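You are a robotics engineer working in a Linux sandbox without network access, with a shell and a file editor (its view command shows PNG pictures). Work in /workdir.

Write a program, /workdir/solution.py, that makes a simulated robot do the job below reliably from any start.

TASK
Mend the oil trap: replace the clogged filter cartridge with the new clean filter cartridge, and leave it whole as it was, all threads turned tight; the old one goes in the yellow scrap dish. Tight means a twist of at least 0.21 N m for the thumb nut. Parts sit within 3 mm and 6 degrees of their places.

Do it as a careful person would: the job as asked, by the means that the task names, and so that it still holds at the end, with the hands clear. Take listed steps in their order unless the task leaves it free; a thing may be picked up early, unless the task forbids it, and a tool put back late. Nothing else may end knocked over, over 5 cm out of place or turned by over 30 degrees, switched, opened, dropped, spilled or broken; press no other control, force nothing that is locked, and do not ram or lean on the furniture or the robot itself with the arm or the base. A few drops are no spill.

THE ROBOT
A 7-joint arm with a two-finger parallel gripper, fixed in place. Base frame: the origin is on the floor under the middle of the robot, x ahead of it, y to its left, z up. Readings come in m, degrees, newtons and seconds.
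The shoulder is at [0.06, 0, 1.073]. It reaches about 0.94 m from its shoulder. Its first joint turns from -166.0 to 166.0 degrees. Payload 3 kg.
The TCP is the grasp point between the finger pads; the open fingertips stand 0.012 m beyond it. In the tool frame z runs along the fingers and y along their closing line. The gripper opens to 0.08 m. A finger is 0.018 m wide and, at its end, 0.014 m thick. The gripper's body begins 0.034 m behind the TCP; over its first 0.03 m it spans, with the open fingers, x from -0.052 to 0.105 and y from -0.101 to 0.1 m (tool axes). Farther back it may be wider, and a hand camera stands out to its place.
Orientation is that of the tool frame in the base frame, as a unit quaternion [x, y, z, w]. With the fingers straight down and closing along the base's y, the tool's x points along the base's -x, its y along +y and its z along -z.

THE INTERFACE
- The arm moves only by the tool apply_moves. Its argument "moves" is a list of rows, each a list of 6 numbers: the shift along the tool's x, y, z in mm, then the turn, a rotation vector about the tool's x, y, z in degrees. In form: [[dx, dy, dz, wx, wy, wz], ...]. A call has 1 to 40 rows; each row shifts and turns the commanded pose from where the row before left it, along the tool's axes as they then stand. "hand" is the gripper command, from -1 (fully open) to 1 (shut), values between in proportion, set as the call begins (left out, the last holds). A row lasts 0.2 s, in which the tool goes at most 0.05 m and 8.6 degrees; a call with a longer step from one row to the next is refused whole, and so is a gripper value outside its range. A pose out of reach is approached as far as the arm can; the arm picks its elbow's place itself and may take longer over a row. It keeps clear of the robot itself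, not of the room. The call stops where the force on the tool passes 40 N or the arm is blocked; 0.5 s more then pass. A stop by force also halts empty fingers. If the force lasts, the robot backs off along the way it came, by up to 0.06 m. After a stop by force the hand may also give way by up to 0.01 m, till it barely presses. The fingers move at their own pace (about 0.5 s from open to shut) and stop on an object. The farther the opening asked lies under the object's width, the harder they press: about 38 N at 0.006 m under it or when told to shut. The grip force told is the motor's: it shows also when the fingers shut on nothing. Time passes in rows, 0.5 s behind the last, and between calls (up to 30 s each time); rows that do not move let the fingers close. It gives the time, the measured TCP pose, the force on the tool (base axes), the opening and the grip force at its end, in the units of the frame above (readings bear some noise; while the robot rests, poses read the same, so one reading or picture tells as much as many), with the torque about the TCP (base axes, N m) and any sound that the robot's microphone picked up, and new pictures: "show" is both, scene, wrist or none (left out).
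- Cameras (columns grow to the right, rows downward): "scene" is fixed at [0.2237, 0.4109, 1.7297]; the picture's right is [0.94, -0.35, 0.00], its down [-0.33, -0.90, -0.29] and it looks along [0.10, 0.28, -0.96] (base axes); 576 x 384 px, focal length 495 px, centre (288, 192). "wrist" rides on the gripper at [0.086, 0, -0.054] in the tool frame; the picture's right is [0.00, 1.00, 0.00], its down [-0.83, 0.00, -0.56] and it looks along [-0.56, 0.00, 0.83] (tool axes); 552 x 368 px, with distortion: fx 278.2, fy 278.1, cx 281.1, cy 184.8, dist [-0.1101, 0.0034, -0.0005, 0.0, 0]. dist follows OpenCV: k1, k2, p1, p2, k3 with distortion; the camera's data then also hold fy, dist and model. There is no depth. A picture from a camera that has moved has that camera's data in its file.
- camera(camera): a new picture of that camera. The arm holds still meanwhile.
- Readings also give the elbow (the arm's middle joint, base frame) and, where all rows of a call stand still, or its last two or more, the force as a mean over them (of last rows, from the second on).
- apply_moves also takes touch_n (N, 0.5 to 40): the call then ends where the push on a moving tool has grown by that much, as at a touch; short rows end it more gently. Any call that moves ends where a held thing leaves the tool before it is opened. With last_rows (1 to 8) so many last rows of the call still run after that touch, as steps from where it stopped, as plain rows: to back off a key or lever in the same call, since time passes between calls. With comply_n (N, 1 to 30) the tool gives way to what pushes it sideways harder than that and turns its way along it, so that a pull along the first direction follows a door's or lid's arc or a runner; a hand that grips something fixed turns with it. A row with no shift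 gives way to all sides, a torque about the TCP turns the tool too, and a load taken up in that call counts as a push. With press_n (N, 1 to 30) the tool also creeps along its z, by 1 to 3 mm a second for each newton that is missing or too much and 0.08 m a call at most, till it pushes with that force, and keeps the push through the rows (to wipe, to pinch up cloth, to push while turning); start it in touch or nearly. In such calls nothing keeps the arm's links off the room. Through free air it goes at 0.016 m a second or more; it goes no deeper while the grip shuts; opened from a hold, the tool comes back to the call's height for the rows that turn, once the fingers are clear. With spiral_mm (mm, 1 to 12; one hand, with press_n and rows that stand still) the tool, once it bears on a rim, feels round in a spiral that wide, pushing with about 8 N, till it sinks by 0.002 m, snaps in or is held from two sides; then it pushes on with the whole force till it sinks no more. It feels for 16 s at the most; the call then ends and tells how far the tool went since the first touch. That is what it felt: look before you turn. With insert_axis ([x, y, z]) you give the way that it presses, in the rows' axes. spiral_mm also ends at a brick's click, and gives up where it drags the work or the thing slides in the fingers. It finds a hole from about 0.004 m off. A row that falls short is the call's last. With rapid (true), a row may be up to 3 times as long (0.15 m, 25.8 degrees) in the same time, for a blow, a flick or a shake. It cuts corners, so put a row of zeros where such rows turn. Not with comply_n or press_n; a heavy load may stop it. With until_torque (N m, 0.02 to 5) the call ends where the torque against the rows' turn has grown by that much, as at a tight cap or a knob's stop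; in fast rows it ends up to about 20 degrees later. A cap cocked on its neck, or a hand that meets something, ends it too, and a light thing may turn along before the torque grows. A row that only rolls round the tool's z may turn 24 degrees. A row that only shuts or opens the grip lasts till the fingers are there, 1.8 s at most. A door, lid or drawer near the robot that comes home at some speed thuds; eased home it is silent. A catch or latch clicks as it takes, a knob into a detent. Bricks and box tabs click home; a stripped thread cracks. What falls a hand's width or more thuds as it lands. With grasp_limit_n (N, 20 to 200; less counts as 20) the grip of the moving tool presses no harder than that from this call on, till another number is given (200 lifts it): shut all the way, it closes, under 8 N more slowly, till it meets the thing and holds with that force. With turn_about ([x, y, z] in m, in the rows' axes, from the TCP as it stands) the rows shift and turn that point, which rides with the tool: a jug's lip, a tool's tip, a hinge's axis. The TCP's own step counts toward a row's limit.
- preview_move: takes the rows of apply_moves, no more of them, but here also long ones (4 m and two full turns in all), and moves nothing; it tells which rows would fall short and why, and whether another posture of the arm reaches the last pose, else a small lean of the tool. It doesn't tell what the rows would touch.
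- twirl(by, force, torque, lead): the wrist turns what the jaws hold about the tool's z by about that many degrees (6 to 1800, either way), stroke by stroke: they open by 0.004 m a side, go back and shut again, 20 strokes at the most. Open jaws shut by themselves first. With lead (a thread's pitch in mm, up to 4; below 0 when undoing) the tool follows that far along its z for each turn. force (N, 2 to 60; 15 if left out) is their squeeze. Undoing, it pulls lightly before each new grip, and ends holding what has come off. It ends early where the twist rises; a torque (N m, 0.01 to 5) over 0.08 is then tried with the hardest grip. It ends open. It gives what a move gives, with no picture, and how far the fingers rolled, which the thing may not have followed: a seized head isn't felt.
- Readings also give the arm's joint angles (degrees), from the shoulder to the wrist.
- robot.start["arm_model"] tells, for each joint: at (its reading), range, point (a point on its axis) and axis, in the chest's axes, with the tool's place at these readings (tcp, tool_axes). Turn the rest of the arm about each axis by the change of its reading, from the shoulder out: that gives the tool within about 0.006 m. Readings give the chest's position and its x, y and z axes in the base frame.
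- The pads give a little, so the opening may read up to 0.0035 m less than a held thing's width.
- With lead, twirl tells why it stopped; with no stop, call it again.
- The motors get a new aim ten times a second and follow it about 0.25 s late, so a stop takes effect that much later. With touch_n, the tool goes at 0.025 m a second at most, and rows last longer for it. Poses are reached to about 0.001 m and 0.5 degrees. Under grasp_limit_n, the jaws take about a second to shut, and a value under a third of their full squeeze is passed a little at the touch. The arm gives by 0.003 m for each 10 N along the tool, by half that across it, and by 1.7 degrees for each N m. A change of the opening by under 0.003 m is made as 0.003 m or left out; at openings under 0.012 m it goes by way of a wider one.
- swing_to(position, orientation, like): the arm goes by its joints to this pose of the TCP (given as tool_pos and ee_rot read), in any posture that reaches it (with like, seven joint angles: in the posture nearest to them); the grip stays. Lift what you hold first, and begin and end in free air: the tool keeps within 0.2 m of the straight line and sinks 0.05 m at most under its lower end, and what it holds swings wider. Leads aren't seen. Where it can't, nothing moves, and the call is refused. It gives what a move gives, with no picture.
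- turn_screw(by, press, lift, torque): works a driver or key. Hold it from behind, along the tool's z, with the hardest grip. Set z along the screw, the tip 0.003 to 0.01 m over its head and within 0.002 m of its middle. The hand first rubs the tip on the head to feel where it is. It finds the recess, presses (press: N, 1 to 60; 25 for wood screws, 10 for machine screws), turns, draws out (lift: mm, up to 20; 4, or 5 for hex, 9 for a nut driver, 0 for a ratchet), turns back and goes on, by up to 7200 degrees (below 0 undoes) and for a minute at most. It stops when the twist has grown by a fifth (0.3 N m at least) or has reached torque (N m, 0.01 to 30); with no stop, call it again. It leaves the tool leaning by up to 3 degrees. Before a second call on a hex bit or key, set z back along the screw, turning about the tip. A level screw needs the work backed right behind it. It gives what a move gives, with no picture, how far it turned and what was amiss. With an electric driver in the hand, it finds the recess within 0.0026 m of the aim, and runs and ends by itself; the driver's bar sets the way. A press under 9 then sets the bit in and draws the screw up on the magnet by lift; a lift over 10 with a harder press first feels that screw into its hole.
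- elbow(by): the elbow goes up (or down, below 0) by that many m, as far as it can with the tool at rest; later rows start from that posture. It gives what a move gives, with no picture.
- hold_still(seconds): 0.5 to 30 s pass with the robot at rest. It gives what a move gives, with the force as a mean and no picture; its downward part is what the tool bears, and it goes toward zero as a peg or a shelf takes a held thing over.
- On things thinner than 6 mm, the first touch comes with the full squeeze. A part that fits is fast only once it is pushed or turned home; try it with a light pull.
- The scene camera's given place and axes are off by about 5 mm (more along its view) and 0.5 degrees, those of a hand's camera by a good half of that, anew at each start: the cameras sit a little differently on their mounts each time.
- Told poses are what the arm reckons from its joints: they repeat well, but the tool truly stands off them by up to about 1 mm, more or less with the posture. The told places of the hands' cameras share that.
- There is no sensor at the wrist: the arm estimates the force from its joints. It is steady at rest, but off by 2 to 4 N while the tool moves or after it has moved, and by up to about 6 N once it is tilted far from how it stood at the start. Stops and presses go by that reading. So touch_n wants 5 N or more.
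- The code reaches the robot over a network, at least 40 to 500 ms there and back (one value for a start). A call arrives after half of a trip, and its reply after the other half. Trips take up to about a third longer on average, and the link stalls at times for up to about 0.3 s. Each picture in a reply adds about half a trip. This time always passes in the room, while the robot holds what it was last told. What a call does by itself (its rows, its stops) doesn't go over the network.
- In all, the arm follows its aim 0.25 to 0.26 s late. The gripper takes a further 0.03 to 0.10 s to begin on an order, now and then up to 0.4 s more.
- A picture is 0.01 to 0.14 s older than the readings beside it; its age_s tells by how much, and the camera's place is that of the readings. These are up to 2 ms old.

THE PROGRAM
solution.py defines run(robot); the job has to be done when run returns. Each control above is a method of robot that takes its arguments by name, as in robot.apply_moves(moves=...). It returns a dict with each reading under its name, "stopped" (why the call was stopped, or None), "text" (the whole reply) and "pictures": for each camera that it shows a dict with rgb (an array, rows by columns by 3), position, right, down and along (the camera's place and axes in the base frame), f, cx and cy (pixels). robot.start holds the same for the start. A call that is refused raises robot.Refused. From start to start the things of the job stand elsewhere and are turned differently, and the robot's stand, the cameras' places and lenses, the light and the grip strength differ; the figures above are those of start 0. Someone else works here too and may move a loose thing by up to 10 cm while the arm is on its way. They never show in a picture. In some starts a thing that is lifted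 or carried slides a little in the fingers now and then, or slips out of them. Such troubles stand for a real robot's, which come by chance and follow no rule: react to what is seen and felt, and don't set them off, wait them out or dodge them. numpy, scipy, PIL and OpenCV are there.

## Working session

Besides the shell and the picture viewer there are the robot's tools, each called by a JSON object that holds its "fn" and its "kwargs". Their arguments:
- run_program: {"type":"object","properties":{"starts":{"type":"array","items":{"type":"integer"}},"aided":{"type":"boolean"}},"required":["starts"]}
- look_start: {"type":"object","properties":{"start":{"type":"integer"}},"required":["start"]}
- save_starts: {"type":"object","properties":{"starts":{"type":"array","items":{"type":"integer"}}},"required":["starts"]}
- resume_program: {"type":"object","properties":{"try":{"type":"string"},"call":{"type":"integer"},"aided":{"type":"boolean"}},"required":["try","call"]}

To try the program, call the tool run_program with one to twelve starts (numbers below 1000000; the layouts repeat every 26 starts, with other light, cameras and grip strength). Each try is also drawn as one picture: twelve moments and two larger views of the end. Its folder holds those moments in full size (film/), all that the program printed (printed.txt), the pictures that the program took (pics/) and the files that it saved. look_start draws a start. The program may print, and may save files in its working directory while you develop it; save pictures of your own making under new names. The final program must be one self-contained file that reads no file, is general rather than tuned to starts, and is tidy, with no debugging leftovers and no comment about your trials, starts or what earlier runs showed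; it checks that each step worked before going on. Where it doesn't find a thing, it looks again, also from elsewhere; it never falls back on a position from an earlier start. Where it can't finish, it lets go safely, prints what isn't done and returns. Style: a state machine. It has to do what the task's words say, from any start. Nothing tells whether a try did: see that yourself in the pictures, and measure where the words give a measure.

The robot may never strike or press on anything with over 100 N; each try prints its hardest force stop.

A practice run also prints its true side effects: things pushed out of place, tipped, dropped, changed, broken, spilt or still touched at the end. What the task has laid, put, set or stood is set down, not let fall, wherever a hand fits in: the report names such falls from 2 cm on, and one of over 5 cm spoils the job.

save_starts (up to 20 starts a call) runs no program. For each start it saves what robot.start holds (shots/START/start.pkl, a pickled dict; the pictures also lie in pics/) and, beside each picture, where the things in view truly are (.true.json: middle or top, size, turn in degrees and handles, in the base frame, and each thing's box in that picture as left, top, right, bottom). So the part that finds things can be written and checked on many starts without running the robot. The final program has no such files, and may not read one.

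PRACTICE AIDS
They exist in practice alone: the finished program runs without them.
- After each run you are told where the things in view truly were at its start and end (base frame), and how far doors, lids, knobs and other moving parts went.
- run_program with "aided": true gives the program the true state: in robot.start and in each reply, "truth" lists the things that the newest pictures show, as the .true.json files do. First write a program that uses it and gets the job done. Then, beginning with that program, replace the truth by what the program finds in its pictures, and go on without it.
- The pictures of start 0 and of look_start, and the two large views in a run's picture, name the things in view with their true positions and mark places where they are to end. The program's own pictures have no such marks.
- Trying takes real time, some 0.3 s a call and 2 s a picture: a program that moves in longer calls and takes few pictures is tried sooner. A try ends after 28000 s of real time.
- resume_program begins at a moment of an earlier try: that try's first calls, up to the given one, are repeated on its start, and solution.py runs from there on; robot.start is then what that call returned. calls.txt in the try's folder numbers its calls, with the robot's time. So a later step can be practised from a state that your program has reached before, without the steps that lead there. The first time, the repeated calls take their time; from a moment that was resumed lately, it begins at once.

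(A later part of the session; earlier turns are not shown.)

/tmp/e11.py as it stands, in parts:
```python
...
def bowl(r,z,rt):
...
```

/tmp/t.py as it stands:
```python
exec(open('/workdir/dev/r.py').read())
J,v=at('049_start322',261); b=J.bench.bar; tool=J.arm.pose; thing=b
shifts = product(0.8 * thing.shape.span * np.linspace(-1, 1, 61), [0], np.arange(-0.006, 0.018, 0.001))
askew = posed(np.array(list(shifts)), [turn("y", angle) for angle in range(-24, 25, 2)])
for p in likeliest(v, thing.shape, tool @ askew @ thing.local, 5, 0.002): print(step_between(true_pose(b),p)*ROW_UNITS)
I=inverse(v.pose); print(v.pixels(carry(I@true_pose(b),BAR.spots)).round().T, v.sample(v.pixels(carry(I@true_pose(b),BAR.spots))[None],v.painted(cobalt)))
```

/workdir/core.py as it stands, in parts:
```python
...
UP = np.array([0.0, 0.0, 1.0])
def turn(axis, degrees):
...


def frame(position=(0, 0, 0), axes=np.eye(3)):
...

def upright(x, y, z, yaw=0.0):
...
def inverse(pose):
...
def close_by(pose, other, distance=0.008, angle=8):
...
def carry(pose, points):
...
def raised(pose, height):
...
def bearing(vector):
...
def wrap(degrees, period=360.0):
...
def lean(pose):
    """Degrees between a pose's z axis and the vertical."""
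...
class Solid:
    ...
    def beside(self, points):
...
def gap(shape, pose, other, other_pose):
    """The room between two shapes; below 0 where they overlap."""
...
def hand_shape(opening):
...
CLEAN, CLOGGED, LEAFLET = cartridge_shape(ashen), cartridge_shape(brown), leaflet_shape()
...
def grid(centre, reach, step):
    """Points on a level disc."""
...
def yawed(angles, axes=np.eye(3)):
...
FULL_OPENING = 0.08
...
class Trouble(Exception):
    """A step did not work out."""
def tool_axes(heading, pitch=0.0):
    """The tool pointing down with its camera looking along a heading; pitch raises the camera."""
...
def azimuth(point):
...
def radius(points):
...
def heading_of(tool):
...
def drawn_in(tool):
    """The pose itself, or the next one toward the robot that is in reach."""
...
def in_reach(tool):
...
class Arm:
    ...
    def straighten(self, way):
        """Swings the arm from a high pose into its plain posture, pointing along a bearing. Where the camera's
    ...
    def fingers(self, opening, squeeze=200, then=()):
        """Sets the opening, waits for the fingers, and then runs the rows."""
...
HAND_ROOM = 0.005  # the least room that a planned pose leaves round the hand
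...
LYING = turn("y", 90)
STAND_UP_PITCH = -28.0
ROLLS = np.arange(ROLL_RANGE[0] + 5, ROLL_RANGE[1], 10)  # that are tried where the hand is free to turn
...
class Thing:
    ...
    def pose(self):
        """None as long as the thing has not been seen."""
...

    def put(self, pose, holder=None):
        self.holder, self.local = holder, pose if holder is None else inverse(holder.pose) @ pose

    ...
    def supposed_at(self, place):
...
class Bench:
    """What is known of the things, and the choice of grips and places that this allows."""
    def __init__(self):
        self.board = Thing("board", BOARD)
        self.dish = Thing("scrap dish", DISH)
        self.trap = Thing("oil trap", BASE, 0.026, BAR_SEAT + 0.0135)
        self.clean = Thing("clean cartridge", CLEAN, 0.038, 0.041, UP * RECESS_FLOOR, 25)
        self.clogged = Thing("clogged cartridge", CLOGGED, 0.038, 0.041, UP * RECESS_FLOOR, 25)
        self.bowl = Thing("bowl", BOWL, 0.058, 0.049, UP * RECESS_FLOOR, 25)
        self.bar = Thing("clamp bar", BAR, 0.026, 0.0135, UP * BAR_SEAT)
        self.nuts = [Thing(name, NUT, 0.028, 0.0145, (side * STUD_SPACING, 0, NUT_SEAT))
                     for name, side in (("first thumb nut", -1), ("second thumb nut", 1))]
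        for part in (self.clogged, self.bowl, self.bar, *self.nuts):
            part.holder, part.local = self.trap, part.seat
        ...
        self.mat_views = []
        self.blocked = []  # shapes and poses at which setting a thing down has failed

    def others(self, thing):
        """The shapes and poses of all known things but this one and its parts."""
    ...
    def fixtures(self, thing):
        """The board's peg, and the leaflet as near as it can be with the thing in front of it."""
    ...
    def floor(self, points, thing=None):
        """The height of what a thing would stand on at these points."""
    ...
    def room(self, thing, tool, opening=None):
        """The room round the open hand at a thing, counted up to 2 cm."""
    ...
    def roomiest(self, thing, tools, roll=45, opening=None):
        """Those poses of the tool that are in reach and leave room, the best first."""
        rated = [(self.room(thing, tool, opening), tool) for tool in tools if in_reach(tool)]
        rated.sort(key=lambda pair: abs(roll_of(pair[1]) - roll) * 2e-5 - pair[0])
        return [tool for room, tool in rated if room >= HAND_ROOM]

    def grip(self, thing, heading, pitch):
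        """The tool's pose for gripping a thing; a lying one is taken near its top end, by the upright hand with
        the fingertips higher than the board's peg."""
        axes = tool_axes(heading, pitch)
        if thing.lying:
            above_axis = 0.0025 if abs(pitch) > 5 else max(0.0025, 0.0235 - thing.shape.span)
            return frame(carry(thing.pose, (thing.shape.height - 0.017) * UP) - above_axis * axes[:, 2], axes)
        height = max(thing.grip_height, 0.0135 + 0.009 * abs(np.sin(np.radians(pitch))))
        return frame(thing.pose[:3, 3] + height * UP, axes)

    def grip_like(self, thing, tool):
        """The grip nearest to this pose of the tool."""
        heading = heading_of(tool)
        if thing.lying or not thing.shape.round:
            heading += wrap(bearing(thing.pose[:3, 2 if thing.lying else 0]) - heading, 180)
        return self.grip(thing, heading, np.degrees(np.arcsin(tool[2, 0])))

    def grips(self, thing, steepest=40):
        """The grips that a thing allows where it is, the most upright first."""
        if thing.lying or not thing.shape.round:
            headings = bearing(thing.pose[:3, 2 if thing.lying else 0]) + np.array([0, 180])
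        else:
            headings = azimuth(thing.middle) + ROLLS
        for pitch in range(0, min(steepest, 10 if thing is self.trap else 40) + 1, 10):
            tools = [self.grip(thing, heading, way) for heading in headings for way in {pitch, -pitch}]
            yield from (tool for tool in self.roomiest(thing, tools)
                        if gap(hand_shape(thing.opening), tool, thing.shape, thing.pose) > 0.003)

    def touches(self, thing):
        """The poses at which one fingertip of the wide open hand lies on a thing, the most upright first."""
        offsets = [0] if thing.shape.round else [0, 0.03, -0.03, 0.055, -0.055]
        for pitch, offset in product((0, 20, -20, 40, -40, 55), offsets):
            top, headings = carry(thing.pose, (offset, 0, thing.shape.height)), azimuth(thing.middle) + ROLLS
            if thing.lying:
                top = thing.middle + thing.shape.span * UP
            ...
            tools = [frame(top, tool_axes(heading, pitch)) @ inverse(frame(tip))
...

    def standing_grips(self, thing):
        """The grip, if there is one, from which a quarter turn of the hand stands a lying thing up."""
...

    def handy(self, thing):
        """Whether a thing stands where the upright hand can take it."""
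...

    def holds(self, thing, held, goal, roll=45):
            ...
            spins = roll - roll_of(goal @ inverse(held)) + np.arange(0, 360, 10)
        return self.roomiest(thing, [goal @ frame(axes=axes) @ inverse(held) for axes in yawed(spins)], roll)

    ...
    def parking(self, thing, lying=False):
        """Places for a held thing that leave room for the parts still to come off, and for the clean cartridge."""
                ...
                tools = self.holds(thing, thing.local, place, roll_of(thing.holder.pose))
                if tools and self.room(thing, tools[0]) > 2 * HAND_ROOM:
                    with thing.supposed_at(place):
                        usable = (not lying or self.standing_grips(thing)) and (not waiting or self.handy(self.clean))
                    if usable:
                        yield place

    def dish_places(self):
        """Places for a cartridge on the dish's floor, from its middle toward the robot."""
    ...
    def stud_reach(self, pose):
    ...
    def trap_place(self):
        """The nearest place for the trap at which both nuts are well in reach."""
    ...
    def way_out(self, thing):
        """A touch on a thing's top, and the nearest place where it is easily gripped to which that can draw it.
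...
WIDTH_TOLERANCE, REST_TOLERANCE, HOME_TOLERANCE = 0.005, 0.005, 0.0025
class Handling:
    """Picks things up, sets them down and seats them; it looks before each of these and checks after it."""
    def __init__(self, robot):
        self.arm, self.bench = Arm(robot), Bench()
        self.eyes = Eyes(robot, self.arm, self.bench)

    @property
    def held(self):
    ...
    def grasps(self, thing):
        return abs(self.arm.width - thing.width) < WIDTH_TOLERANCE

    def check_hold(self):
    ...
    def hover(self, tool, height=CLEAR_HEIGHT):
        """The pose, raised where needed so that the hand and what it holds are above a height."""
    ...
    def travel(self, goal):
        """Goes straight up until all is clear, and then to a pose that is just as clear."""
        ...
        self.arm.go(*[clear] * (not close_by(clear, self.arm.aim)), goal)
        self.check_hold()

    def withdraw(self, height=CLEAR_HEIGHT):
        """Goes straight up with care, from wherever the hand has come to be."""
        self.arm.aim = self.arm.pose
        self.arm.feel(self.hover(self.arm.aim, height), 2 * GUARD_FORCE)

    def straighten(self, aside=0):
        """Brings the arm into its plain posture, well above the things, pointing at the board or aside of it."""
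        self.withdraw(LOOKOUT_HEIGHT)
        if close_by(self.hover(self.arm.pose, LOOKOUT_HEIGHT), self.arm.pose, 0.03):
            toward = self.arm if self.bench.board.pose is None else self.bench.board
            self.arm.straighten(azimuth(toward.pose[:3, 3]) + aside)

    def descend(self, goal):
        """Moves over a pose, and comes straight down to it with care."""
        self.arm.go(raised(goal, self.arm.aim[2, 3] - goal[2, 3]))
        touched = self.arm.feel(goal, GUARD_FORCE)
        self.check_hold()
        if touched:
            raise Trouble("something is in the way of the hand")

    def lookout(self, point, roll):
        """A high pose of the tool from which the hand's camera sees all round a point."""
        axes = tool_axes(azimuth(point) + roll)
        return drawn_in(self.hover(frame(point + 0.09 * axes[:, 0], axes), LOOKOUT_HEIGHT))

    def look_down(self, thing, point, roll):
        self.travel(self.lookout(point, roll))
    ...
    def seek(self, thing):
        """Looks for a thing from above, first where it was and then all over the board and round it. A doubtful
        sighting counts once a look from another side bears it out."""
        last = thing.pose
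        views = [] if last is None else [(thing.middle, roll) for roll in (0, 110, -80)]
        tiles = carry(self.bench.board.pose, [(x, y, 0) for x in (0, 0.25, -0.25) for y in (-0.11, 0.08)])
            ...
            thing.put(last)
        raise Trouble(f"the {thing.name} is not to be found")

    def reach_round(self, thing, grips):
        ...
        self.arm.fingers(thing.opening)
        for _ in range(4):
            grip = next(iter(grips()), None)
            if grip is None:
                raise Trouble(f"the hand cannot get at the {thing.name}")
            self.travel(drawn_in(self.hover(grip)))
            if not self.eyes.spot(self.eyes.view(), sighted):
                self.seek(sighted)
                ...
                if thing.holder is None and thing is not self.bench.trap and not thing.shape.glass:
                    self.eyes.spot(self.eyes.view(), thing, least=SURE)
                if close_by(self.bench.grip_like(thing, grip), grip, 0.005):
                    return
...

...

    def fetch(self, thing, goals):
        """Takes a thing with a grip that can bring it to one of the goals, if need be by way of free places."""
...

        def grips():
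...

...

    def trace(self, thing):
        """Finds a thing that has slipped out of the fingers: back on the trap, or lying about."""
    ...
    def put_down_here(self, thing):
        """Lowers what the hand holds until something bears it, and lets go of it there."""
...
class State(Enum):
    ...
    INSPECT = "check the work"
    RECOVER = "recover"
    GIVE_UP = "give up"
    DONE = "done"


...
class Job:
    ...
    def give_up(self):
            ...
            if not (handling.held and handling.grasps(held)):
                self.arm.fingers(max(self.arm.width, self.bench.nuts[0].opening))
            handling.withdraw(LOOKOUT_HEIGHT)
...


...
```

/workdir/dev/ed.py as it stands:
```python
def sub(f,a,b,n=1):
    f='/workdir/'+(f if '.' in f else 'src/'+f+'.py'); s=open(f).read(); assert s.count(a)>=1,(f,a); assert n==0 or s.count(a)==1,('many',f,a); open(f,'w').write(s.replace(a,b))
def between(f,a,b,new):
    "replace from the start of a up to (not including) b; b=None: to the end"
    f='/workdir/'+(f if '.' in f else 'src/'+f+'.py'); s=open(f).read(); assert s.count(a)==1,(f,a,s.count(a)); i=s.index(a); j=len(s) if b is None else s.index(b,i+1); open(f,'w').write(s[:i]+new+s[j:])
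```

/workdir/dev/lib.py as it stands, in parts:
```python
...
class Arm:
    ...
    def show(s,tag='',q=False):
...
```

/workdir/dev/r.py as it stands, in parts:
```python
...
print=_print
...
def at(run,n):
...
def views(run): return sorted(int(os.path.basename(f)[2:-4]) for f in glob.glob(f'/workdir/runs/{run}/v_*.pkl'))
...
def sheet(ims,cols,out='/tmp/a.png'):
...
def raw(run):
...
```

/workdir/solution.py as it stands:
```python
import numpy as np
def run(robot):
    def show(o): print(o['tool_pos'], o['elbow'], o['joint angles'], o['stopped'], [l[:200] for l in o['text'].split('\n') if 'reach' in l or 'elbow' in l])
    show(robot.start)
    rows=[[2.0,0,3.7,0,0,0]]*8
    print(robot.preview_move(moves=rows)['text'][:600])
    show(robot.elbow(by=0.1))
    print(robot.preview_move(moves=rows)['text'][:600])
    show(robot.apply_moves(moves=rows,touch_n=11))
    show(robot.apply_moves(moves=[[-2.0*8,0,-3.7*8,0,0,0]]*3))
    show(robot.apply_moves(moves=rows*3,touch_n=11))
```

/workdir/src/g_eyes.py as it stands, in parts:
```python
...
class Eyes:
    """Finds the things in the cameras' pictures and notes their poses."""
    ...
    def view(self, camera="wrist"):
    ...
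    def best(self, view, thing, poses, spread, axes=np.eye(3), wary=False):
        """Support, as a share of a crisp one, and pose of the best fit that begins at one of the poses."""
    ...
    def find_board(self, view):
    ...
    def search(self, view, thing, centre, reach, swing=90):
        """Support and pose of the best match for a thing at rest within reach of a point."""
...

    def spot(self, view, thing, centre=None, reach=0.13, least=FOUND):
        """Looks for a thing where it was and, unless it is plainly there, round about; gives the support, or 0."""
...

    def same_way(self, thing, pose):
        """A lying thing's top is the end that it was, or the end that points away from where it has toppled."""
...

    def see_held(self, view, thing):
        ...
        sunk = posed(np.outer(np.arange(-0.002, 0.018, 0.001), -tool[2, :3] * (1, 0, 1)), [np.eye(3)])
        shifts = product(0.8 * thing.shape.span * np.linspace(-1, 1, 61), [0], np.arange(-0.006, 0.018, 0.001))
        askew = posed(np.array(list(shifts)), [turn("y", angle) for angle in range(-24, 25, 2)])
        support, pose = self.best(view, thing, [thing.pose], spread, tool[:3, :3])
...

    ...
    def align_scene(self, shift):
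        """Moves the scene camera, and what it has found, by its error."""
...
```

```bash
cd /workdir && grep -H DROPPED runs/04*/log.txt | sed -e 's/runs.//' -e 's/.log.txt.*DROPPED//' -e 's/  */ /g' | sort -k2,3 | cut -c1-150; grep -n "shifts = \|askew = " /tmp/src_048/g_eyes.py; cat dev/mct.py
```

```text
049_start312 bowl over [ -1. 1. 173.] -> [ 1. -3. 64.] tilt 9
049_start313 bowl over [ 40. 133. 173.] -> [ 41. 132. 33.] tilt 0
049_start315 bowl over [ 22. 129. 173.] -> [128. 200. 33.] tilt 180
049_start316 bowl over [-26. 20. 173.] -> [-69. 82. 33.] tilt 180
049_start317 bowl over [ -1. -0. 173.] -> [ 0. 0. 60.] tilt 0
049_start321 bowl over [ 0. -0. 173.] -> [-1. 3. 64.] tilt 10
046_start25 bowl tilt 4 over [-93. 43. 173.] -> [(array([ 57., 269., 21.]), 90)]
047_start25 bowl tilt 8 over [ 2. -0. 145.] -> [(array([14., 9., 82.]), 35)]
046_start25 clamp bar tilt 2 over [ 26. 93. 144.] -> [(array([ 9., 91., 6.]), 0)]
047_start25 clamp bar tilt 10 over [ 7. 32. 146.] -> [(array([ 9., 172., 6.]), 180)]
049_start315 clamp bar over [ -0. -0. 146.] -> [ -0. 1. 102.] tilt 7
049_start316 clamp bar over [-133. -14. 147.] -> [-139. -33. 16.] tilt 15
049_start318 clamp bar over [ -0. 0. 147.] -> [-1. 0. 99.] tilt 0
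049_start312 clean cartridge over [-192. 45. 157.] -> [-194. 45. 19.] tilt 90
049_start312 clean cartridge over [-201. 44. 165.] -> [-248. 49. 19.] tilt 91
049_start314 clean cartridge over [162. 18. 166.] -> [ -61. -282. -709.] tilt 90
049_start319 clean cartridge over [166. 29. 165.] -> [151. 67. 19.] tilt 90
049_start320 clean cartridge over [ -4. -12. 165.] -> [-85. -76. 18.] tilt 90
049_start321 clean cartridge over [137. -29. 166.] -> [138. -29. 25.] tilt 0
049_start322 clean cartridge over [-23. 15. 166.] -> [-89. 71. 25.] tilt 180
046_start25 clogged cartridge tilt 6 over [-86. 183. 171.] -> [(array([-125., 360., 11.]), 90)]
049_start312 clogged cartridge over [ 1. -0. 165.] -> [ 2. -2. 59.] tilt 6
049_start313 clogged cartridge over [ -0. 0. 165.] -> [-1. -1. 55.] tilt 2
049_start314 clogged cartridge over [-114. 74. 164.] -> [-100. 32. 28.] tilt 62
049_start317 clogged cartridge over [ 1. -0. 166.] -> [ 4. -0. 61.] tilt 8
049_start318 clogged cartridge over [-172. -8. 165.] -> [-174. 23. 19.] tilt 90
049_start320 clogged cartridge over [ -1. 1. 166.] -> [-1. 1. 61.] tilt 4
049_start323 first thumb nut over [-55. 1. 148.] -> [-56. 1. 120.] tilt 0 [ 56. -1. 112.] tilt 0
049_start322 second thumb nut over [ 55. -0. 148.] -> [-312. -121. 7.] tilt 0 [ 57. -0. 120.] tilt 0
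145:        shifts = np.array(list(product(np.arange(-0.012, 0.0121, 0.001), [0], np.arange(-0.006, 0.018, 0.001))))
"toppled parts: is there a grip?"
import sys; sys.path.insert(0,'/workdir/dev')
from t import *
class Hand: pose=frame((0,0,2.)); width=0.08
stats={}
for s in map(int,sys.argv[1:]):
    v=shot(s); b=Bench(); H=Hand(); e=Eyes(None,H,b)
    e.find_board(v); [e.spot(v,th,b.board.middle,0.4) for th in (b.trap,b.dish,b.clean)]
    t=truth(v,'oil trap base')[0]; e.align_scene(np.r_[t['centre'][:2]-b.trap.pose[:2,3],0]); b.trap.put(upright(*t['centre'][:2],BOARD_TOP,bearing(b.trap.pose[:3,0])))
    def pick(th,g): H.pose=g; th.put(th.pose,H)
    def park(th,lying=False): th.put(next(b.parking(th,lying)))
    if b.clean.lying: continue
    if not b.handy(b.clean): pick(b.clean,next(b.grips(b.clean))); park(b.clean)
    if b.stud_reach(b.trap.pose)>0.797: b.trap.put(b.trap_place())
    for th in (*b.nuts,b.bar,b.bowl):
        pick(th,next(b.grips(th)) if th.shape is not NUT else b.grip(th,azimuth(th.middle)+45,0)); park(th)
    b.clogged.put(b.dish_places()[0]); line=''
    for th in (b.clean,b.bowl):
        P=th.pose; sh=th.shape; line+=' '
        for a in range(0,360,20):
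            c=P[:3,3]+(sh.span+sh.middle[2])*turn('z',a)[:,0]; c[2]=b.floor(c)+sh.span
            q=frame(c,turn('z',a)@LYING)@frame(-sh.middle)
            if any(gap(sh,q,*o)<-0.002 for o in b.others(th)): line+='.'; continue
            th.put(q); g=(b.standing_grips(th) or [next(b.grips(th),None)])[0]; r='X'
            if g is not None:
                pick(th,g); r='S' if next(b.parking(th),None) is not None else 'l' if next(b.parking(th,True),None) is not None else 'P'
            else:
                try: b.way_out(th); r='d'
                except Trouble: pass
            line+=r; stats[th.name[-4:]+r]=stats.get(th.name[-4:]+r,0)+1
        th.holder,th.local=b.trap,th.seat
    print(s,line,flush=True)
print(stats)
```

```bash
cd /workdir && cat > /tmp/t.py <<'E'
exec(open('/workdir/dev/r.py').read())
ims=[]
for run,lim in (('049_start319',31),('049_start320',190),('049_start314',213),('049_start316',165)):
    n=max(n for n in views(run) if n<lim); J,v=at(run,n); ims.append(v.raw[:,:,::-1].copy())
    b=J.bench; th=b.clogged if '314' in run else b.bar if '316' in run else b.clean
    print(run,n,'r',radius(th.middle),'az',azimuth(th.middle),'axis',bearing(th.pose[:3,2]),'in board',carry(inverse(b.board.pose),th.middle),'touches',len(list(b.touches(th))))
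    for pitch in (0,10,-10,20,-20,30,-30,40,-40):
        print('  ',pitch,[ (round(b.room(th,g)*1e3,1),in_reach(g)) for g in [b.grip(th,bearing(th.pose[:3,2])+h,pitch) for h in (0,180)]])
sheet(ims,2)
E
python3 /tmp/t.py | sed 's/np.float64//g;s/np.//g'
```

```text
049_start319 29 r 0.8633604452430822 az 58.38421550811174 axis 117.42078416669442 in board [0.16 0.03 0.02] touches 0
   0 [((2.7), False_), ((2.7), False_)]
   10 [((10.9), False_), ((-1.8), False_)]
   -10 [((-1.8), False_), ((10.9), False_)]
   20 [((14.8), False_), ((-1.8), False_)]
   -20 [((-1.8), False_), ((14.8), False_)]
   30 [((13.4), False_), ((-1.8), False_)]
   -30 [((-1.8), False_), ((11.9), False_)]
   40 [((12.3), False_), ((-0.8), False_)]
   -40 [((-8.4), False_), ((-8.4), False_)]
049_start320 188 r 0.7066849919755104 az 72.3160203857797 axis 0.0 in board [0.05 0.06 0.03] touches 28
   0 [((-8.6), True_), ((-8.6), True_)]
   10 [((-6.8), True_), ((-22.1), True_)]
   -10 [((-22.1), True_), ((-6.8), True_)]
   20 [((-12.7), True_), ((-27.7), True_)]
   -20 [((-27.7), True_), ((-12.7), True_)]
   30 [((-22.2), True_), ((-24.0), True_)]
   -30 [((-24.0), True_), ((-22.2), True_)]
   40 [((-27.2), True_), ((-13.4), True_)]
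   -40 [((-13.4), True_), ((-27.2), True_)]
049_start314 211 r 0.7153219695906394 az 76.1913401455448 axis -97.0503485270931 in board [-0.14 -0.01  0.02] touches 13
   0 [((-11.5), False_), ((-11.5), True_)]
   10 [((-12.3), False_), ((-11.1), True_)]
   -10 [((-11.1), False_), ((-12.3), True_)]
   20 [((-26.7), False_), ((-13.1), True_)]
   -20 [((-13.1), False_), ((-26.7), True_)]
   30 [((-25.9), False_), ((-15.2), False_)]
   -30 [((-15.2), False_), ((-25.9), True_)]
   40 [((-19.5), False_), ((-15.7), False_)]
   -40 [((-15.7), False_), ((-19.5), True_)]
049_start316 163 r 0.5836833609618408 az 69.87718364516454 axis -126.15483055017363 in board [-0.06 -0.16  0.01] touches 258
   0 [((8.1), True_), (20.0, True_)]
   10 [((10.3), True_), ((8.4), True_)]
   -10 [((-3.2), True_), (20.0, True_)]
   20 [((11.7), True_), ((-9.5), True_)]
   -20 [((-10.9), True_), (20.0, True_)]
   30 [((19.1), True_), ((-19.3), True_)]
   -30 [((-19.3), True_), ((16.8), True_)]
   40 [(20.0, False_), ((-21.1), True_)]
   -40 [((-21.1), True_), ((-1.9), False_)]
```

View /tmp/a.png

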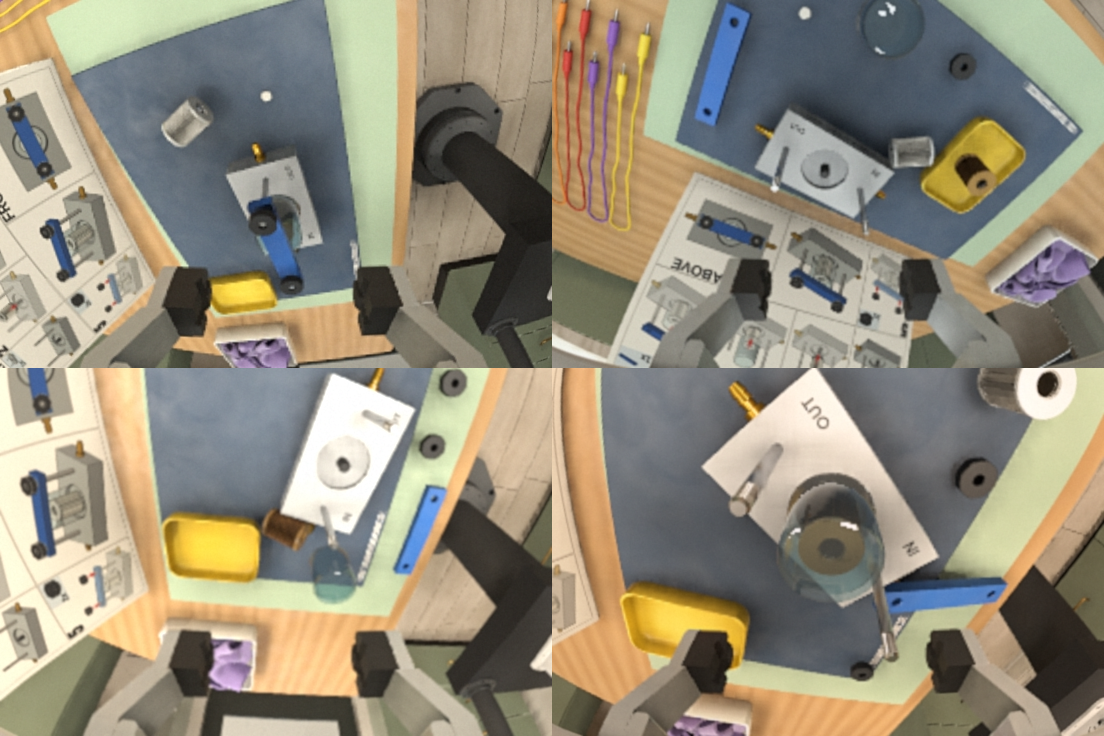

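```bash
cd /workdir && cat > dev/mcf.py <<'E'
"cartridges that fall at a pick or over the trap and roll a little: is there a way?"
import sys; sys.path.insert(0,'/workdir/dev')
from t import *
class Hand: pose=frame((0,0,2.)); width=0.08
stats={}; CASES=[]
def classify(b,H,th):
    g=(b.standing_grips(th) or [next(b.grips(th),None)])[0]
    if g is not None:
        P=th.pose; H.pose=g; th.put(P,H)
        r='S' if next(b.parking(th),None) is not None else 'l' if next(b.parking(th,True),None) is not None else 'P'
        th.put(P); return r
    try: b.way_out(th); return 'd'
    except Trouble: pass
    if hasattr(b,'push_out'):
        try: b.push_out(th); return 'p'
        except Trouble: pass
    return 'R' if radius(th.middle)>0.8 else 'X'
def sample(b,H,th,origin,rng,n):
    P,holder,local=th.pose,th.holder,th.local; sh=th.shape; line=''
    while len(line)<n:
        c=origin[:3,3]+rng.exponential(0.05)*turn('z',rng.uniform(0,360))[:,0]; c[2]=b.floor(c)+sh.span
        q=frame(c,turn('z',rng.uniform(0,360))@LYING)@frame(-sh.middle)
        if any(gap(sh,q,*o)<-0.001 for o in b.others(th)+[(BOARD,b.board.pose)]+b.fixtures(b.trap)) or SURROUNDINGS.beside(carry(inverse(b.board.pose),c))>0: continue
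        th.put(q); r=classify(b,H,th); line+=r; stats[r]=stats.get(r,0)+1
    th.holder,th.local=holder,local
    return line+' '
for s in map(int,sys.argv[1:]):
    rng=np.random.default_rng(s); t0=time.time()
    v=shot(s); b=Bench(); H=Hand(); e=Eyes(None,H,b)
    e.find_board(v); [e.spot(v,th,b.board.middle,0.4) for th in (b.trap,b.dish,b.clean)]
    t=truth(v,'oil trap base')[0]; e.align_scene(np.r_[t['centre'][:2]-b.trap.pose[:2,3],0]); b.trap.put(upright(*t['centre'][:2],BOARD_TOP,bearing(b.trap.pose[:3,0])))
    def pick(th,g): H.pose=g; th.put(th.pose,H)
    def park(th,lying=False): th.put(next(b.parking(th,lying)))
    if b.clean.pose is None or b.clean.lying: continue
    line=''
    if not b.handy(b.clean):
        line+='far '+sample(b,H,b.clean,b.clean.pose,rng,6); pick(b.clean,next(b.grips(b.clean))); park(b.clean)
    if b.stud_reach(b.trap.pose)>0.797: b.trap.put(b.trap_place())
    for th in (*b.nuts,b.bar,b.bowl):
        pick(th,next(b.grips(th)) if th.shape is not NUT else b.grip(th,azimuth(th.middle)+45,0)); park(th)
    line+='old '+sample(b,H,b.clogged,b.trap.pose,rng,3)
    b.clogged.put(b.dish_places()[0])
    line+='new '+sample(b,H,b.clean,b.clean.pose,rng,6); b.clean.holder,b.clean.local=b.trap,b.clean.seat
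    line+='bowl '+sample(b,H,b.bowl,b.bowl.pose,rng,5)
    print(s,line,'%.0fs'%(time.time()-t0),flush=True)
print(stats)
E
(python3 dev/mcf.py 1 2 3 4 5 6 7 8 9 10 11 12 > /tmp/m1 2>&1 &  python3 dev/mcf.py 13 14 15 16 17 18 19 20 21 22 23 24 25 > /tmp/m2 2>&1; wait); cat /tmp/m1 /tmp/m2
```

```text
Still running in the background as job /tmp/bash_jobs.1000/e407cd78f432 (pid 14247).
```

```bash
cd /workdir
cat > /tmp/e.py <<'E'
import sys; sys.path.insert(0,'/workdir/dev')
from ed import *
sub('g_eyes','''        shifts = product(0.8 * thing.shape.span * np.linspace(-1, 1, 61), [0], np.arange(-0.006, 0.018, 0.001))
''','''        shifts = product(np.arange(-0.012, 0.0121, 0.001), [0], np.arange(-0.006, 0.018, 0.001))
''')
between('g_eyes','    def spot(self','    def same_way','''    def match(self, view, thing, centre=None, reach=0.13):
        """Support and pose of a thing where it was or, unless it is plainly there, round about."""
        fits = [(0.0, None)]
        if thing.pose is not None:
            starts = [frame(shift) @ thing.pose for shift in grid(0, 0.003 * thing.shape.glass, 0.002)]
            fits.append(self.best(view, thing, starts, (0.003, 0.003, self.depth_doubt, 0, 0, 2)))
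            if fits[-1][0] < SURE or self.depth_doubt:
                fits.append(self.search(view, thing, thing.middle, 0.02, 8))
        if max(support for support, _ in fits) < (FOUND if thing.shape.glass else SURE):
            fits.append(self.search(view, thing, thing.middle if centre is None else centre, reach))
        return max(fits, key=lambda pair: pair[0])

    def spot(self, view, thing, centre=None, reach=0.13):
        """Notes where a thing shows, and gives the support; 0 where it does not show."""
        support, pose = self.match(view, thing, centre, reach)
        if support < FOUND:
            return 0.0
        thing.put(pose)
        return support

''')
sub('h_hand','''        for _ in range(4):
            grip = next(iter(grips()), None)''','''        for attempt in range(4):
            grip = next(iter(grips()), None)''')
sub('h_hand','''                    self.eyes.spot(self.eyes.view(), thing, least=SURE)
''','''                    support, pose = self.eyes.match(self.eyes.view(), thing)
                    if support >= SURE:
                        thing.put(pose)
                    elif support < FOUND and attempt == 0:
                        continue
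''')
sub('f_bench','''        self.blocked = []  # shapes and poses at which setting a thing down has failed
''','''        self.blocked = []  # shapes and poses at which setting a thing down has failed
        self.barred = []  # leaning poses of the tool that the arm could not get into
''')
sub('f_bench','''for tool in tools if in_reach(tool)]''','''for tool in tools
                 if in_reach(tool) and not any(close_by(tool, barred, 0.08, 20) for barred in self.barred)]''')
sub('h_hand','''        self.check_hold()
        if touched:
            raise Trouble("something is in the way of the hand")''','''        self.check_hold()
        if touched and self.arm.cramped and lean(goal) < 170:
            self.bench.barred.append(goal)
        if touched:
            raise Trouble("something is in the way of the hand")''')
E
python3 /tmp/e.py; grep -n "least=" src/*.py; sleep 200; cat /tmp/m1 /tmp/m2
```

```text
1 old lSd new SllSSl bowl SdllS  48s
2 far RSRlRR old SXd new ldSllS bowl SXSll  41s
3 old XdX new dSRlll bowl lldll  44s
4 far RRRdRS old lld new lSSSlS bowl SSSlS  38s
5 old XRX new SdSRdl bowl SlSdl  38s
6 old RSR new ldSlSS bowl Sllld  47s
7 far SRRRRS old dXd new XdlXld bowl SllSl  46s
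8 old dXX new ldRddd bowl lllSl  47s
9 old RRl new ldRldd bowl lSlSd  59s
10 old RRR new ddXSll bowl SlSlS  41s
11 far SRdRll old XdP new XllSSP bowl llSll  90s
12 old Xll new SSldXl bowl lllSS  76s
{'l': 66, 'S': 50, 'd': 32, 'R': 26, 'X': 16, 'P': 2}
13 old dXR new PRRSPP bowl lSlSl  48s
14 old RRR new lXRRSR bowl lSlSS  30s
15 old dlX new llSlll bowl lllSS  58s
16 old XRS new llllPl bowl Sldll  50s
17 old lRP new SSlSlS bowl lldlS  49s
18 far lSlSlS old SXX new SlSXdS bowl llSlS  50s
19 far RRRdRR old llR new dlllld bowl SllSS  51s
20 old RRX new lSXlll bowl ldlSS  46s
21 old Xll new dllddX bowl SSlSl  54s
22 far RRdRRR old RRR new PdSPSX bowl lSSSl  40s
23 old dXd new llllll bowl lSSSl  93s
24 old llX new SSldlS bowl Sllll  43s
25 old XlX new lSllSl bowl SlXSl  49s
{'d': 17, 'X': 17, 'R': 27, 'P': 7, 'S': 51, 'l': 81}
```

```bash
cd /workdir && cp -r src /tmp/src_051 && grep -n "\.opening\|\.width\b" src/*.py dev/hooks.py | grep -v "arm.width" | cut -c1-150
```

```text
src/e_arm.py:101:        self.width = reading["width"]
src/f_bench.py:27:        self.name, self.shape, self.width, self.grip_height = name, shape, width, grip_height
src/f_bench.py:32:        self.opening = min(FULL_OPENING, width + (0.019 if shape.glass else 0.014))
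src/f_bench.py:132:        hand = hand_shape(opening or thing.opening)
src/f_bench.py:173:                        if gap(hand_shape(thing.opening), tool, thing.shape, thing.pose) > 0.003)
src/h_hand.py:94:        self.arm.fingers(thing.opening)
src/h_hand.py:119:            self.arm.fingers(thing.opening)
src/h_hand.py:171:        self.arm.fingers(thing.opening)
src/h_hand.py:182:        self.arm.fingers(thing.opening)
src/h_hand.py:254:        self.arm.fingers(thing.opening)
src/h_hand.py:268:        self.arm.fingers(thing.opening)
src/i_nuts.py:31:        self.arm.fingers(nut.width + 0.012, then=self.arm.rolling(roll - self.arm.roll))
src/i_nuts.py:56:            self.arm.fingers(nut.opening)
src/i_nuts.py:83:        self.arm.fingers(nut.opening)
src/i_nuts.py:100:                return self.arm.fingers(nut.opening)
src/i_nuts.py:101:        self.arm.fingers(nut.opening)
```

```bash
cd /workdir && cat > /tmp/e.py <<'E'
import sys; sys.path.insert(0,'/workdir/dev')
from ed import *
sub('f_bench','''        self.opening = min(FULL_OPENING, width + (0.019 if shape.glass else 0.014))
''','')
sub('f_bench','''    def put(self, pose, holder=None):''','''    def is_endwise(self, tool):
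        """Whether the fingers of a tool close on its end faces."""
        return abs(tool[:3, 1] @ self.pose[:3, 2]) > 0.7

    def width_for(self, tool):
        return self.shape.height if self.is_endwise(tool) else self.width

    def opening_for(self, tool):
        return min(FULL_OPENING, self.width_for(tool) + (0.019 if self.shape.glass else 0.014))

    def put(self, pose, holder=None):''')
sub('f_bench','hand_shape(opening or thing.opening)','hand_shape(opening or thing.opening_for(tool))')
between('f_bench','    def grip(self, thing','    def touches','''    def grip(self, thing, heading, pitch):
        """The tool's pose for gripping a thing; a lying one is taken near its top or by both ends, by the upright
        hand with the fingertips higher than the board's peg."""
        axes = tool_axes(heading, pitch)
        if thing.lying:
            above_axis = 0.0025 if abs(pitch) > 5 else max(0.0025, 0.0235 - thing.shape.span)
            along = thing.shape.middle if thing.is_endwise(axes) else (thing.shape.height - 0.017) * UP
            return frame(carry(thing.pose, along) - above_axis * axes[:, 2], axes)
        height = max(thing.grip_height, 0.0135 + 0.009 * abs(np.sin(np.radians(pitch))))
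        return frame(thing.pose[:3, 3] + height * UP, axes)

    def grip_like(self, thing, tool):
        """The grip nearest to this pose of the tool."""
        heading = heading_of(tool)
        if thing.lying:
            heading += wrap(bearing(thing.pose[:3, 2]) + 90 * thing.is_endwise(tool) - heading, 180)
        elif not thing.shape.round:
            heading += wrap(bearing(thing.pose[:3, 0]) - heading, 180)
        return self.grip(thing, heading, np.degrees(np.arcsin(tool[2, 0])))

    def grips(self, thing, steepest=40):
        """The grips that a thing allows where it is, the most upright first."""
        if thing.lying:
            headings = bearing(thing.pose[:3, 2]) + np.arange(0, 360, 180 if thing.shape.glass else 90)
        elif thing.shape.round:
            headings = azimuth(thing.middle) + ROLLS
        else:
            headings = bearing(thing.pose[:3, 0]) + np.array([0, 180])
        for pitch in range(0, min(steepest, 10 if thing is self.trap else 40) + 1, 10):
            tools = [self.grip(thing, heading, way) for heading in headings for way in {pitch, -pitch}]
            yield from (tool for tool in self.roomiest(thing, tools)
                        if gap(hand_shape(thing.opening_for(tool)), tool, thing.shape, thing.pose) > 0.003)

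''')
sub('f_bench','''    def handy(self''','''    def laying_grips(self, thing):
        """The grips from which a quarter turn of the hand lays a standing thing down."""
        headings = azimuth(thing.middle) + ROLLS
        return self.roomiest(thing, [self.grip(thing, heading, STAND_UP_PITCH + 90) for heading in headings])

    def handy(self''')
sub('f_bench','''        return self.roomiest(thing, [goal @ frame(axes=axes) @ inverse(held) for axes in yawed(spins)], roll)''',
'''        tools = [goal @ frame(axes=axes) @ inverse(held) for axes in yawed(spins)]
        return self.roomiest(thing, tools, roll, thing.opening_for(thing.pose @ inverse(held)))''')
sub('f_bench','''                if tools and self.room(thing, tools[0]) > 2 * HAND_ROOM:
                    with thing.supposed_at(place):
                        usable = (not lying or self.standing_grips(thing)) and (not waiting or self.handy(self.clean))
                    if usable:
                        yield place''','''                with thing.supposed_at(place):
                    usable = tools and self.room(thing, tools[0]) > 2 * HAND_ROOM \\
                        and (not lying or self.standing_grips(thing)) and (not waiting or self.handy(self.clean))
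                if usable:
                    yield place''')
sub('h_hand','''        return abs(self.arm.width - thing.width) < WIDTH_TOLERANCE
''','''        return abs(self.arm.width - thing.width_for(self.arm.pose)) < WIDTH_TOLERANCE

    def release(self, thing):
        self.arm.fingers(thing.opening_for(self.arm.pose))
''')
sub('h_hand','''        self.arm.fingers(thing.opening)
        for attempt''','''        for attempt''')
sub('h_hand','''            self.travel(drawn_in(self.hover(grip)))
''','''            self.arm.fingers(thing.opening_for(grip))
            self.travel(drawn_in(self.hover(grip)))
''')
sub('h_hand','self.arm.fingers(thing.opening)','self.release(thing)',0)
sub('i_nuts','self.arm.fingers(nut.opening)','self.handling.release(nut)',0)
sub('j_job','''self.arm.fingers(max(self.arm.width, self.bench.nuts[0].opening))''','''self.arm.fingers(max(self.arm.width, FULL_OPENING / 2))''')
sub('h_hand','''    def fetch(self''','''    def lay_over(self, thing):
        """Lays a thing down that stands on its head, so that it can be stood up the right way."""
        self.pick(thing, lambda: self.bench.laying_grips(thing))
        middle = thing.shape.middle
        thing.local = frame(carry(thing.local, middle), tool_axes(0, STAND_UP_PITCH).T @ LYING) @ frame(-middle)
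        self.park(thing, lying=True)

    def fetch(self''')
sub('j_job','''    RECOVER = "recover"
''','''    RECOVER = "recover"
    TURN_BOWL = "turn the bowl over"
''')
sub('j_job','''        self.arm.aim = self.arm.pose
        if held and not handling.grasps(held):
            handling.trace(held)
        elif held is self.bench.trap:
            handling.put_down_here(held)
        if self.arm.cramped:
            handling.straighten()
        handling.withdraw()
        return self.step
''','''        self.arm.aim = self.arm.pose
        if held and not handling.grasps(held):
            handling.trace(held)
        elif held is self.bench.trap:
            handling.put_down_here(held)
        upside_down = self.bowl_meets_cartridge()
        if self.arm.cramped:
            handling.straighten()
        handling.withdraw()
        if handling.missing:
            handling.seek(handling.missing)
        return State.TURN_BOWL if upside_down else self.step

    def bowl_meets_cartridge(self):
        """Whether the held bowl bears on top of the fitted cartridge, as it does only with its closed end."""
        bowl, clean = self.bench.bowl, self.bench.clean
        return self.handling.held is bowl and clean.holder is self.bench.trap \\
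            and close_by(bowl.pose, raised(clean.pose, CLEAN.height + 0.004), 0.01, np.inf)

    def turn_bowl(self):
        self.handling.park(self.bench.bowl)
        self.handling.lay_over(self.bench.bowl)
        return State.FIT_BOWL
''')
sub('h_hand','''        self.eyes = Eyes(robot, self.arm, self.bench)
''','''        self.eyes = Eyes(robot, self.arm, self.bench)
        self.missing = None  # the thing that the last search has not found
''')
sub('h_hand','''        last = thing.pose
        views =''','''        last, self.missing = thing.pose, None
        views =''')
sub('h_hand','''        raise Trouble(f"the {thing.name} is not to be found")''','''        self.missing = thing
        raise Trouble(f"the {thing.name} is not to be found")''')
E
python3 /tmp/e.py; python3 dev/mk.py; (timeout 560 python3 dev/mcf.py 2 3 4 5 7 8 9 10 > /tmp/m1 2>&1 &  timeout 560 python3 dev/mcf.py 13 14 16 18 19 20 22 25 > /tmp/m2 2>&1; wait); cat /tmp/m1 /tmp/m2
```

```text
2093 lines
2 far RSRlll old SXP new llSllS bowl SXSll  55s
3 old XPX new lSRlll bowl lldll  60s
4 far llRlRS old lll new lSSSlS bowl SSSlS  58s
5 old XRX new SdSRdl bowl SlSdl  38s
7 far SRRRRS old lXd new Xdldld bowl SllSl  49s
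8 old dXX new lPRPld bowl lllSl  58s
9 old RRl new llllll bowl lSlSd  66s
10 old RRR new lldSll bowl SlSlS  44s
{'R': 17, 'S': 31, 'l': 56, 'X': 10, 'P': 4, 'd': 12}
13 old ddR new PRdSPl bowl lSlSl  51s
14 old RRR new ldRRSl bowl lSlSS  34s
16 old XRS new llllll bowl Sldll  50s
18 far lSlSlS old SXX new SlSXlS bowl llSlS  49s
19 far RRldRd old llR new dlllll bowl SllSS  57s
20 old RRX new lSllll bowl ldlSS  53s
22 far RRdRRR old RRR new llSPSX bowl lSSSl  41s
25 old llX new lSllSl bowl SlXSl  57s
{'d': 10, 'R': 22, 'P': 3, 'S': 33, 'l': 54, 'X': 8}
```

```bash
cd /workdir && sed -i 's/        th.put(q); r=classify(b,H,th); line+=r;/        th.put(q); r=classify(b,H,th); line+=r; (r in "RXP") and os.environ.get("V") and print("   ",r,th.name[:7],"r %.3f"%radius(c),"axis %.0f"%wrap(bearing(q[:3,2])-azimuth(c),180),"board",(carry(inverse(b.board.pose),c)[:2]*1e3).round(),"trap",(carry(inverse(b.trap.pose),c)[:2]*1e3).round(),"ax %.0f"%wrap(bearing(q[:3,2])-bearing(b.trap.pose[:3,0]),180),"gaps",[(o.name[:5],round(gap(sh,q,o.shape,o.pose)*1e3)) for o in b.things if o is not th and o.holder is None and gap(sh,q,o.shape,o.pose)<0.025]);/; s/^import sys;/import sys,os;/' dev/mcf.py; export V=1; (timeout 560 python3 dev/mcf.py 2 3 4 5 7 8 > /tmp/m1 2>&1 &  timeout 560 python3 dev/mcf.py 13 14 18 19 20 22 > /tmp/m2 2>&1; wait); cat /tmp/m1 /tmp/m2 | grep -v clogged
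```

```text
    R clean c r 0.873 axis 54 board [130.  45.] trap [153. 151.] ax -55 gaps []
    R clean c r 0.878 axis 40 board [144.  43.] trap [167. 152.] ax -69 gaps []
    X bowl r 0.673 axis -43 board [-213.  -40.] trap [-163.   -6.] ax 50 gaps [('scrap', 11), ('oil t', 16)]
2 far RSRlll old SXP new llSllS bowl SXSll  57s
    R clean c r 0.872 axis -69 board [182. 103.] trap [261. 170.] ax -12 gaps []
3 old XPX new lSRlll bowl lldll  61s
    R clean c r 0.840 axis -58 board [281. -53.] trap [  84. -259.] ax -57 gaps []
    R clean c r 0.864 axis -76 board [281. -23.] trap [ 108. -240.] ax -74 gaps []
4 far llRlRS old lll new lSSSlS bowl SSSlS  58s
    R clean c r 0.891 axis -38 board [213.  68.] trap [150.  96.] ax 38 gaps []
5 old XRX new SdSRdl bowl SlSdl  40s
    R clean c r 0.866 axis 76 board [161.  31.] trap [155.  70.] ax -51 gaps []
    R clean c r 0.838 axis 51 board [174. -13.] trap [166.  25.] ax -78 gaps []
    R clean c r 0.847 axis 43 board [169.   2.] trap [162.  41.] ax -85 gaps []
    R clean c r 0.828 axis -57 board [132.   5.] trap [125.  45.] ax -3 gaps [('oil t', 20)]
    X clean c r 0.692 axis 73 board [-138.  -22.] trap [-146.   31.] ax -35 gaps [('scrap', 8)]
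7 far SRRRRS old lXd new Xdldld bowl SllSl  53s
    P clean c r 0.639 axis 89 board [ 18. -36.] trap [ -31. -116.] ax 38 gaps []
    R clean c r 0.812 axis -72 board [-61. 120.] trap [-118.   37.] ax 55 gaps [('oil t', 10)]
    P clean c r 0.611 axis -83 board [ 30. -63.] trap [ -17. -141.] ax 47 gaps [('bowl', 17)]
8 old dXX new lPRPld bowl lllSl  55s
{'R': 12, 'S': 25, 'l': 41, 'X': 10, 'P': 4, 'd': 10}
    P clean c r 0.773 axis -81 board [182. -46.] trap [162. -41.] ax -29 gaps []
    R clean c r 0.847 axis 13 board [274. -31.] trap [253. -21.] ax 61 gaps []
    P clean c r 0.788 axis 82 board [170. -17.] trap [149. -13.] ax -44 gaps [('oil t', 16)]
13 old ddR new PRdSPl bowl lSlSl  50s
    R clean c r 0.931 axis 57 board [277.  97.] trap [268.  66.] ax -64 gaps []
    R clean c r 0.908 axis 6 board [248.  88.] trap [239.  56.] ax 66 gaps []
14 old RRR new ldRRSl bowl lSlSS  33s
    X clean c r 0.715 axis 55 board [  99. -101.] trap [119.  13.] ax -29 gaps [('oil t', -1)]
18 far lSlSlS old SXX new SlSXlS bowl llSlS  52s
    R clean c r 0.870 axis 45 board [232.  10.] trap [ 191. -124.] ax 61 gaps []
    R clean c r 0.866 axis 22 board [187.  32.] trap [172. -78.] ax 41 gaps []
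    R clean c r 0.863 axis -78 board [184.  30.] trap [168. -78.] ax -58 gaps []
19 far RRldRd old llR new dlllll bowl SllSS  56s
20 old RRX new lSllll bowl ldlSS  54s
    R clean c r 0.890 axis -19 board [182.  24.] trap [193.  70.] ax 38 gaps []
    R clean c r 0.864 axis -57 board [149.  18.] trap [160.  61.] ax 1 gaps []
    R clean c r 0.855 axis -33 board [161.  -3.] trap [174.  41.] ax 24 gaps []
    R clean c r 0.888 axis 25 board [163.  37.] trap [173.  81.] ax 84 gaps []
    R clean c r 0.872 axis -15 board [153.  23.] trap [164.  67.] ax 43 gaps []
    P clean c r 0.598 axis 52 board [-160. -113.] trap [-136.  -98.] ax -54 gaps []
    X clean c r 0.735 axis -74 board [-195.   41.] trap [-184.   53.] ax 7 gaps [('scrap', 1), ('bowl', 14)]
22 far RRdRRR old RRR new llSPSX bowl lSSSl  45s
{'d': 9, 'R': 21, 'P': 3, 'S': 27, 'l': 37, 'X': 5}
```

```bash
cd /workdir
ls runs/049_start315/st_* | tail -12 | tr '\n' ' '; W=170 dev/lg 049_start315 193 226; python3 dev/mk.py resume=runs/049_start315/st_225_RECOVER.pkl stop=FIT_BAR
```

```text
runs/049_start315/st_151_SCRAP_CLOGGED.pkl runs/049_start315/st_165_FIT_CLEAN.pkl runs/049_start315/st_183_FIT_BOWL.pkl runs/049_start315/st_194_RECOVER.pkl runs/049_start315/st_201_FIT_BOWL.pkl runs/049_start315/st_225_RECOVER.pkl runs/049_start315/st_226_FIT_BOWL.pkl runs/049_start315/st_230_RECOVER.pkl runs/049_start315/st_231_FIT_BOWL.pkl runs/049_start315/st_235_RECOVER.pkl runs/049_start315/st_236_FIT_BOWL.pkl runs/049_start315/st_240_GIVE_UP.pkl [193 383] PRINT DROPPED bowl over [ 22. 129. 173.] -> [128. 200. 33.] tilt 180
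[194 384] !! TRUE bowl in hand [ -16.2 -129. 139.1 179.7] [0.419, 0.753, 0.761] 180 -105.0
[194 384] PRINT Trying to fit the bowl: let go.
[194 384] ===== RECOVER
[195 385] !! TRUE bowl at rest [109.2 69.6 0. 180. ] [0.419, 0.753, 0.761] 180 -105.0
[198 388] spot bowl 1.98 [0.46, 0.0, 1.98] err [ 1.4 2.9 -0. ] tilt 0.0/180
[199 394] !! TRUE bowl at rest [ -1.4 -2.9 0. 180. ] [0.419, 0.753, 0.761] 180 -105.0
[200 394] spot bowl 1.55 [1.55] err [-2.3 1.3 -0. ] tilt 0.0/180
[200 394] seek bowl err [-2.3 1.3 -0. ] tilt 0.0/180
[201 395] !! TRUE bowl at rest [ 2.3 -1.3 0. 180. ] [0.419, 0.753, 0.761] 180 -105.0
[201 395] ===== FIT_BOWL
[204 403] spot bowl 1.52 [1.52] err [-2. 3.7 -0. ] tilt 0.0/180
[207 411] clasp bowl w 0.0577 err [-1.9 3.7 0. ] tilt 0.0/180 tool-err [-3.9 0.6 1.4] local [17.2 0. 46.5]
[208 416] !! TRUE bowl in hand [ 3.9 0.3 -1.6 179.8] [0.451, 0.511, 0.902] 180 -117.0
[210 418] see_held bowl None [] err [-0.3 3.5 -1. ] tilt 0.2/180 tool-err [-3. -0.2 2.1] local [17.2 0. 46.5]
[212 427] lower bowl above -0.6 err [-0.2 4.2 -0.6] tilt 0.2/180 tool-err [-3.8 -0.4 2. ] local [17.2 0. 46.5]
[214 430] !! TRUE bowl at rest [ 0.1 -3.6 0. 180. ] [0.451, 0.51, 0.761] 180 -117.0
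[215 430] spot bowl 1.38 [1.38] err [0.5 1.4 0. ] tilt 0.0/180
[215 430] let_go bowl err [0.5 1.4 0. ] tilt 0.0/180
[218 433] spot bowl 1.61 [1.61] err [ 0.2 -0.3 0. ] tilt 0.0/180
[221 442] clasp bowl w 0.0577 err [-0.3 -0.4 0. ] tilt 0.0/180 tool-err [ 0.3 0.4 -0. ] local [-0.6 -0.3 49.7]
[222 446] !! TRUE bowl in hand [ -0.2 -0.6 -0.5 179.6] [0.286, 0.556, 0.901] 180 -72.0
[223 446] see_held bowl None [] err [ 0.8 -0.6 -0.5] tilt 0.4/180 tool-err [ 1. -0. 0.5] local [-0.6 -0.3 49.7]
[223 446] spot oil trap 1.21 [1.21] err [ 0.2 -0.9 -0.5] dyaw 0.5
[225 451] PRINT Trying to fit the bowl: something is in the way of the hand.
[225 451] ===== RECOVER
[226 454] ===== FIT_BOWL
2093 lines
```

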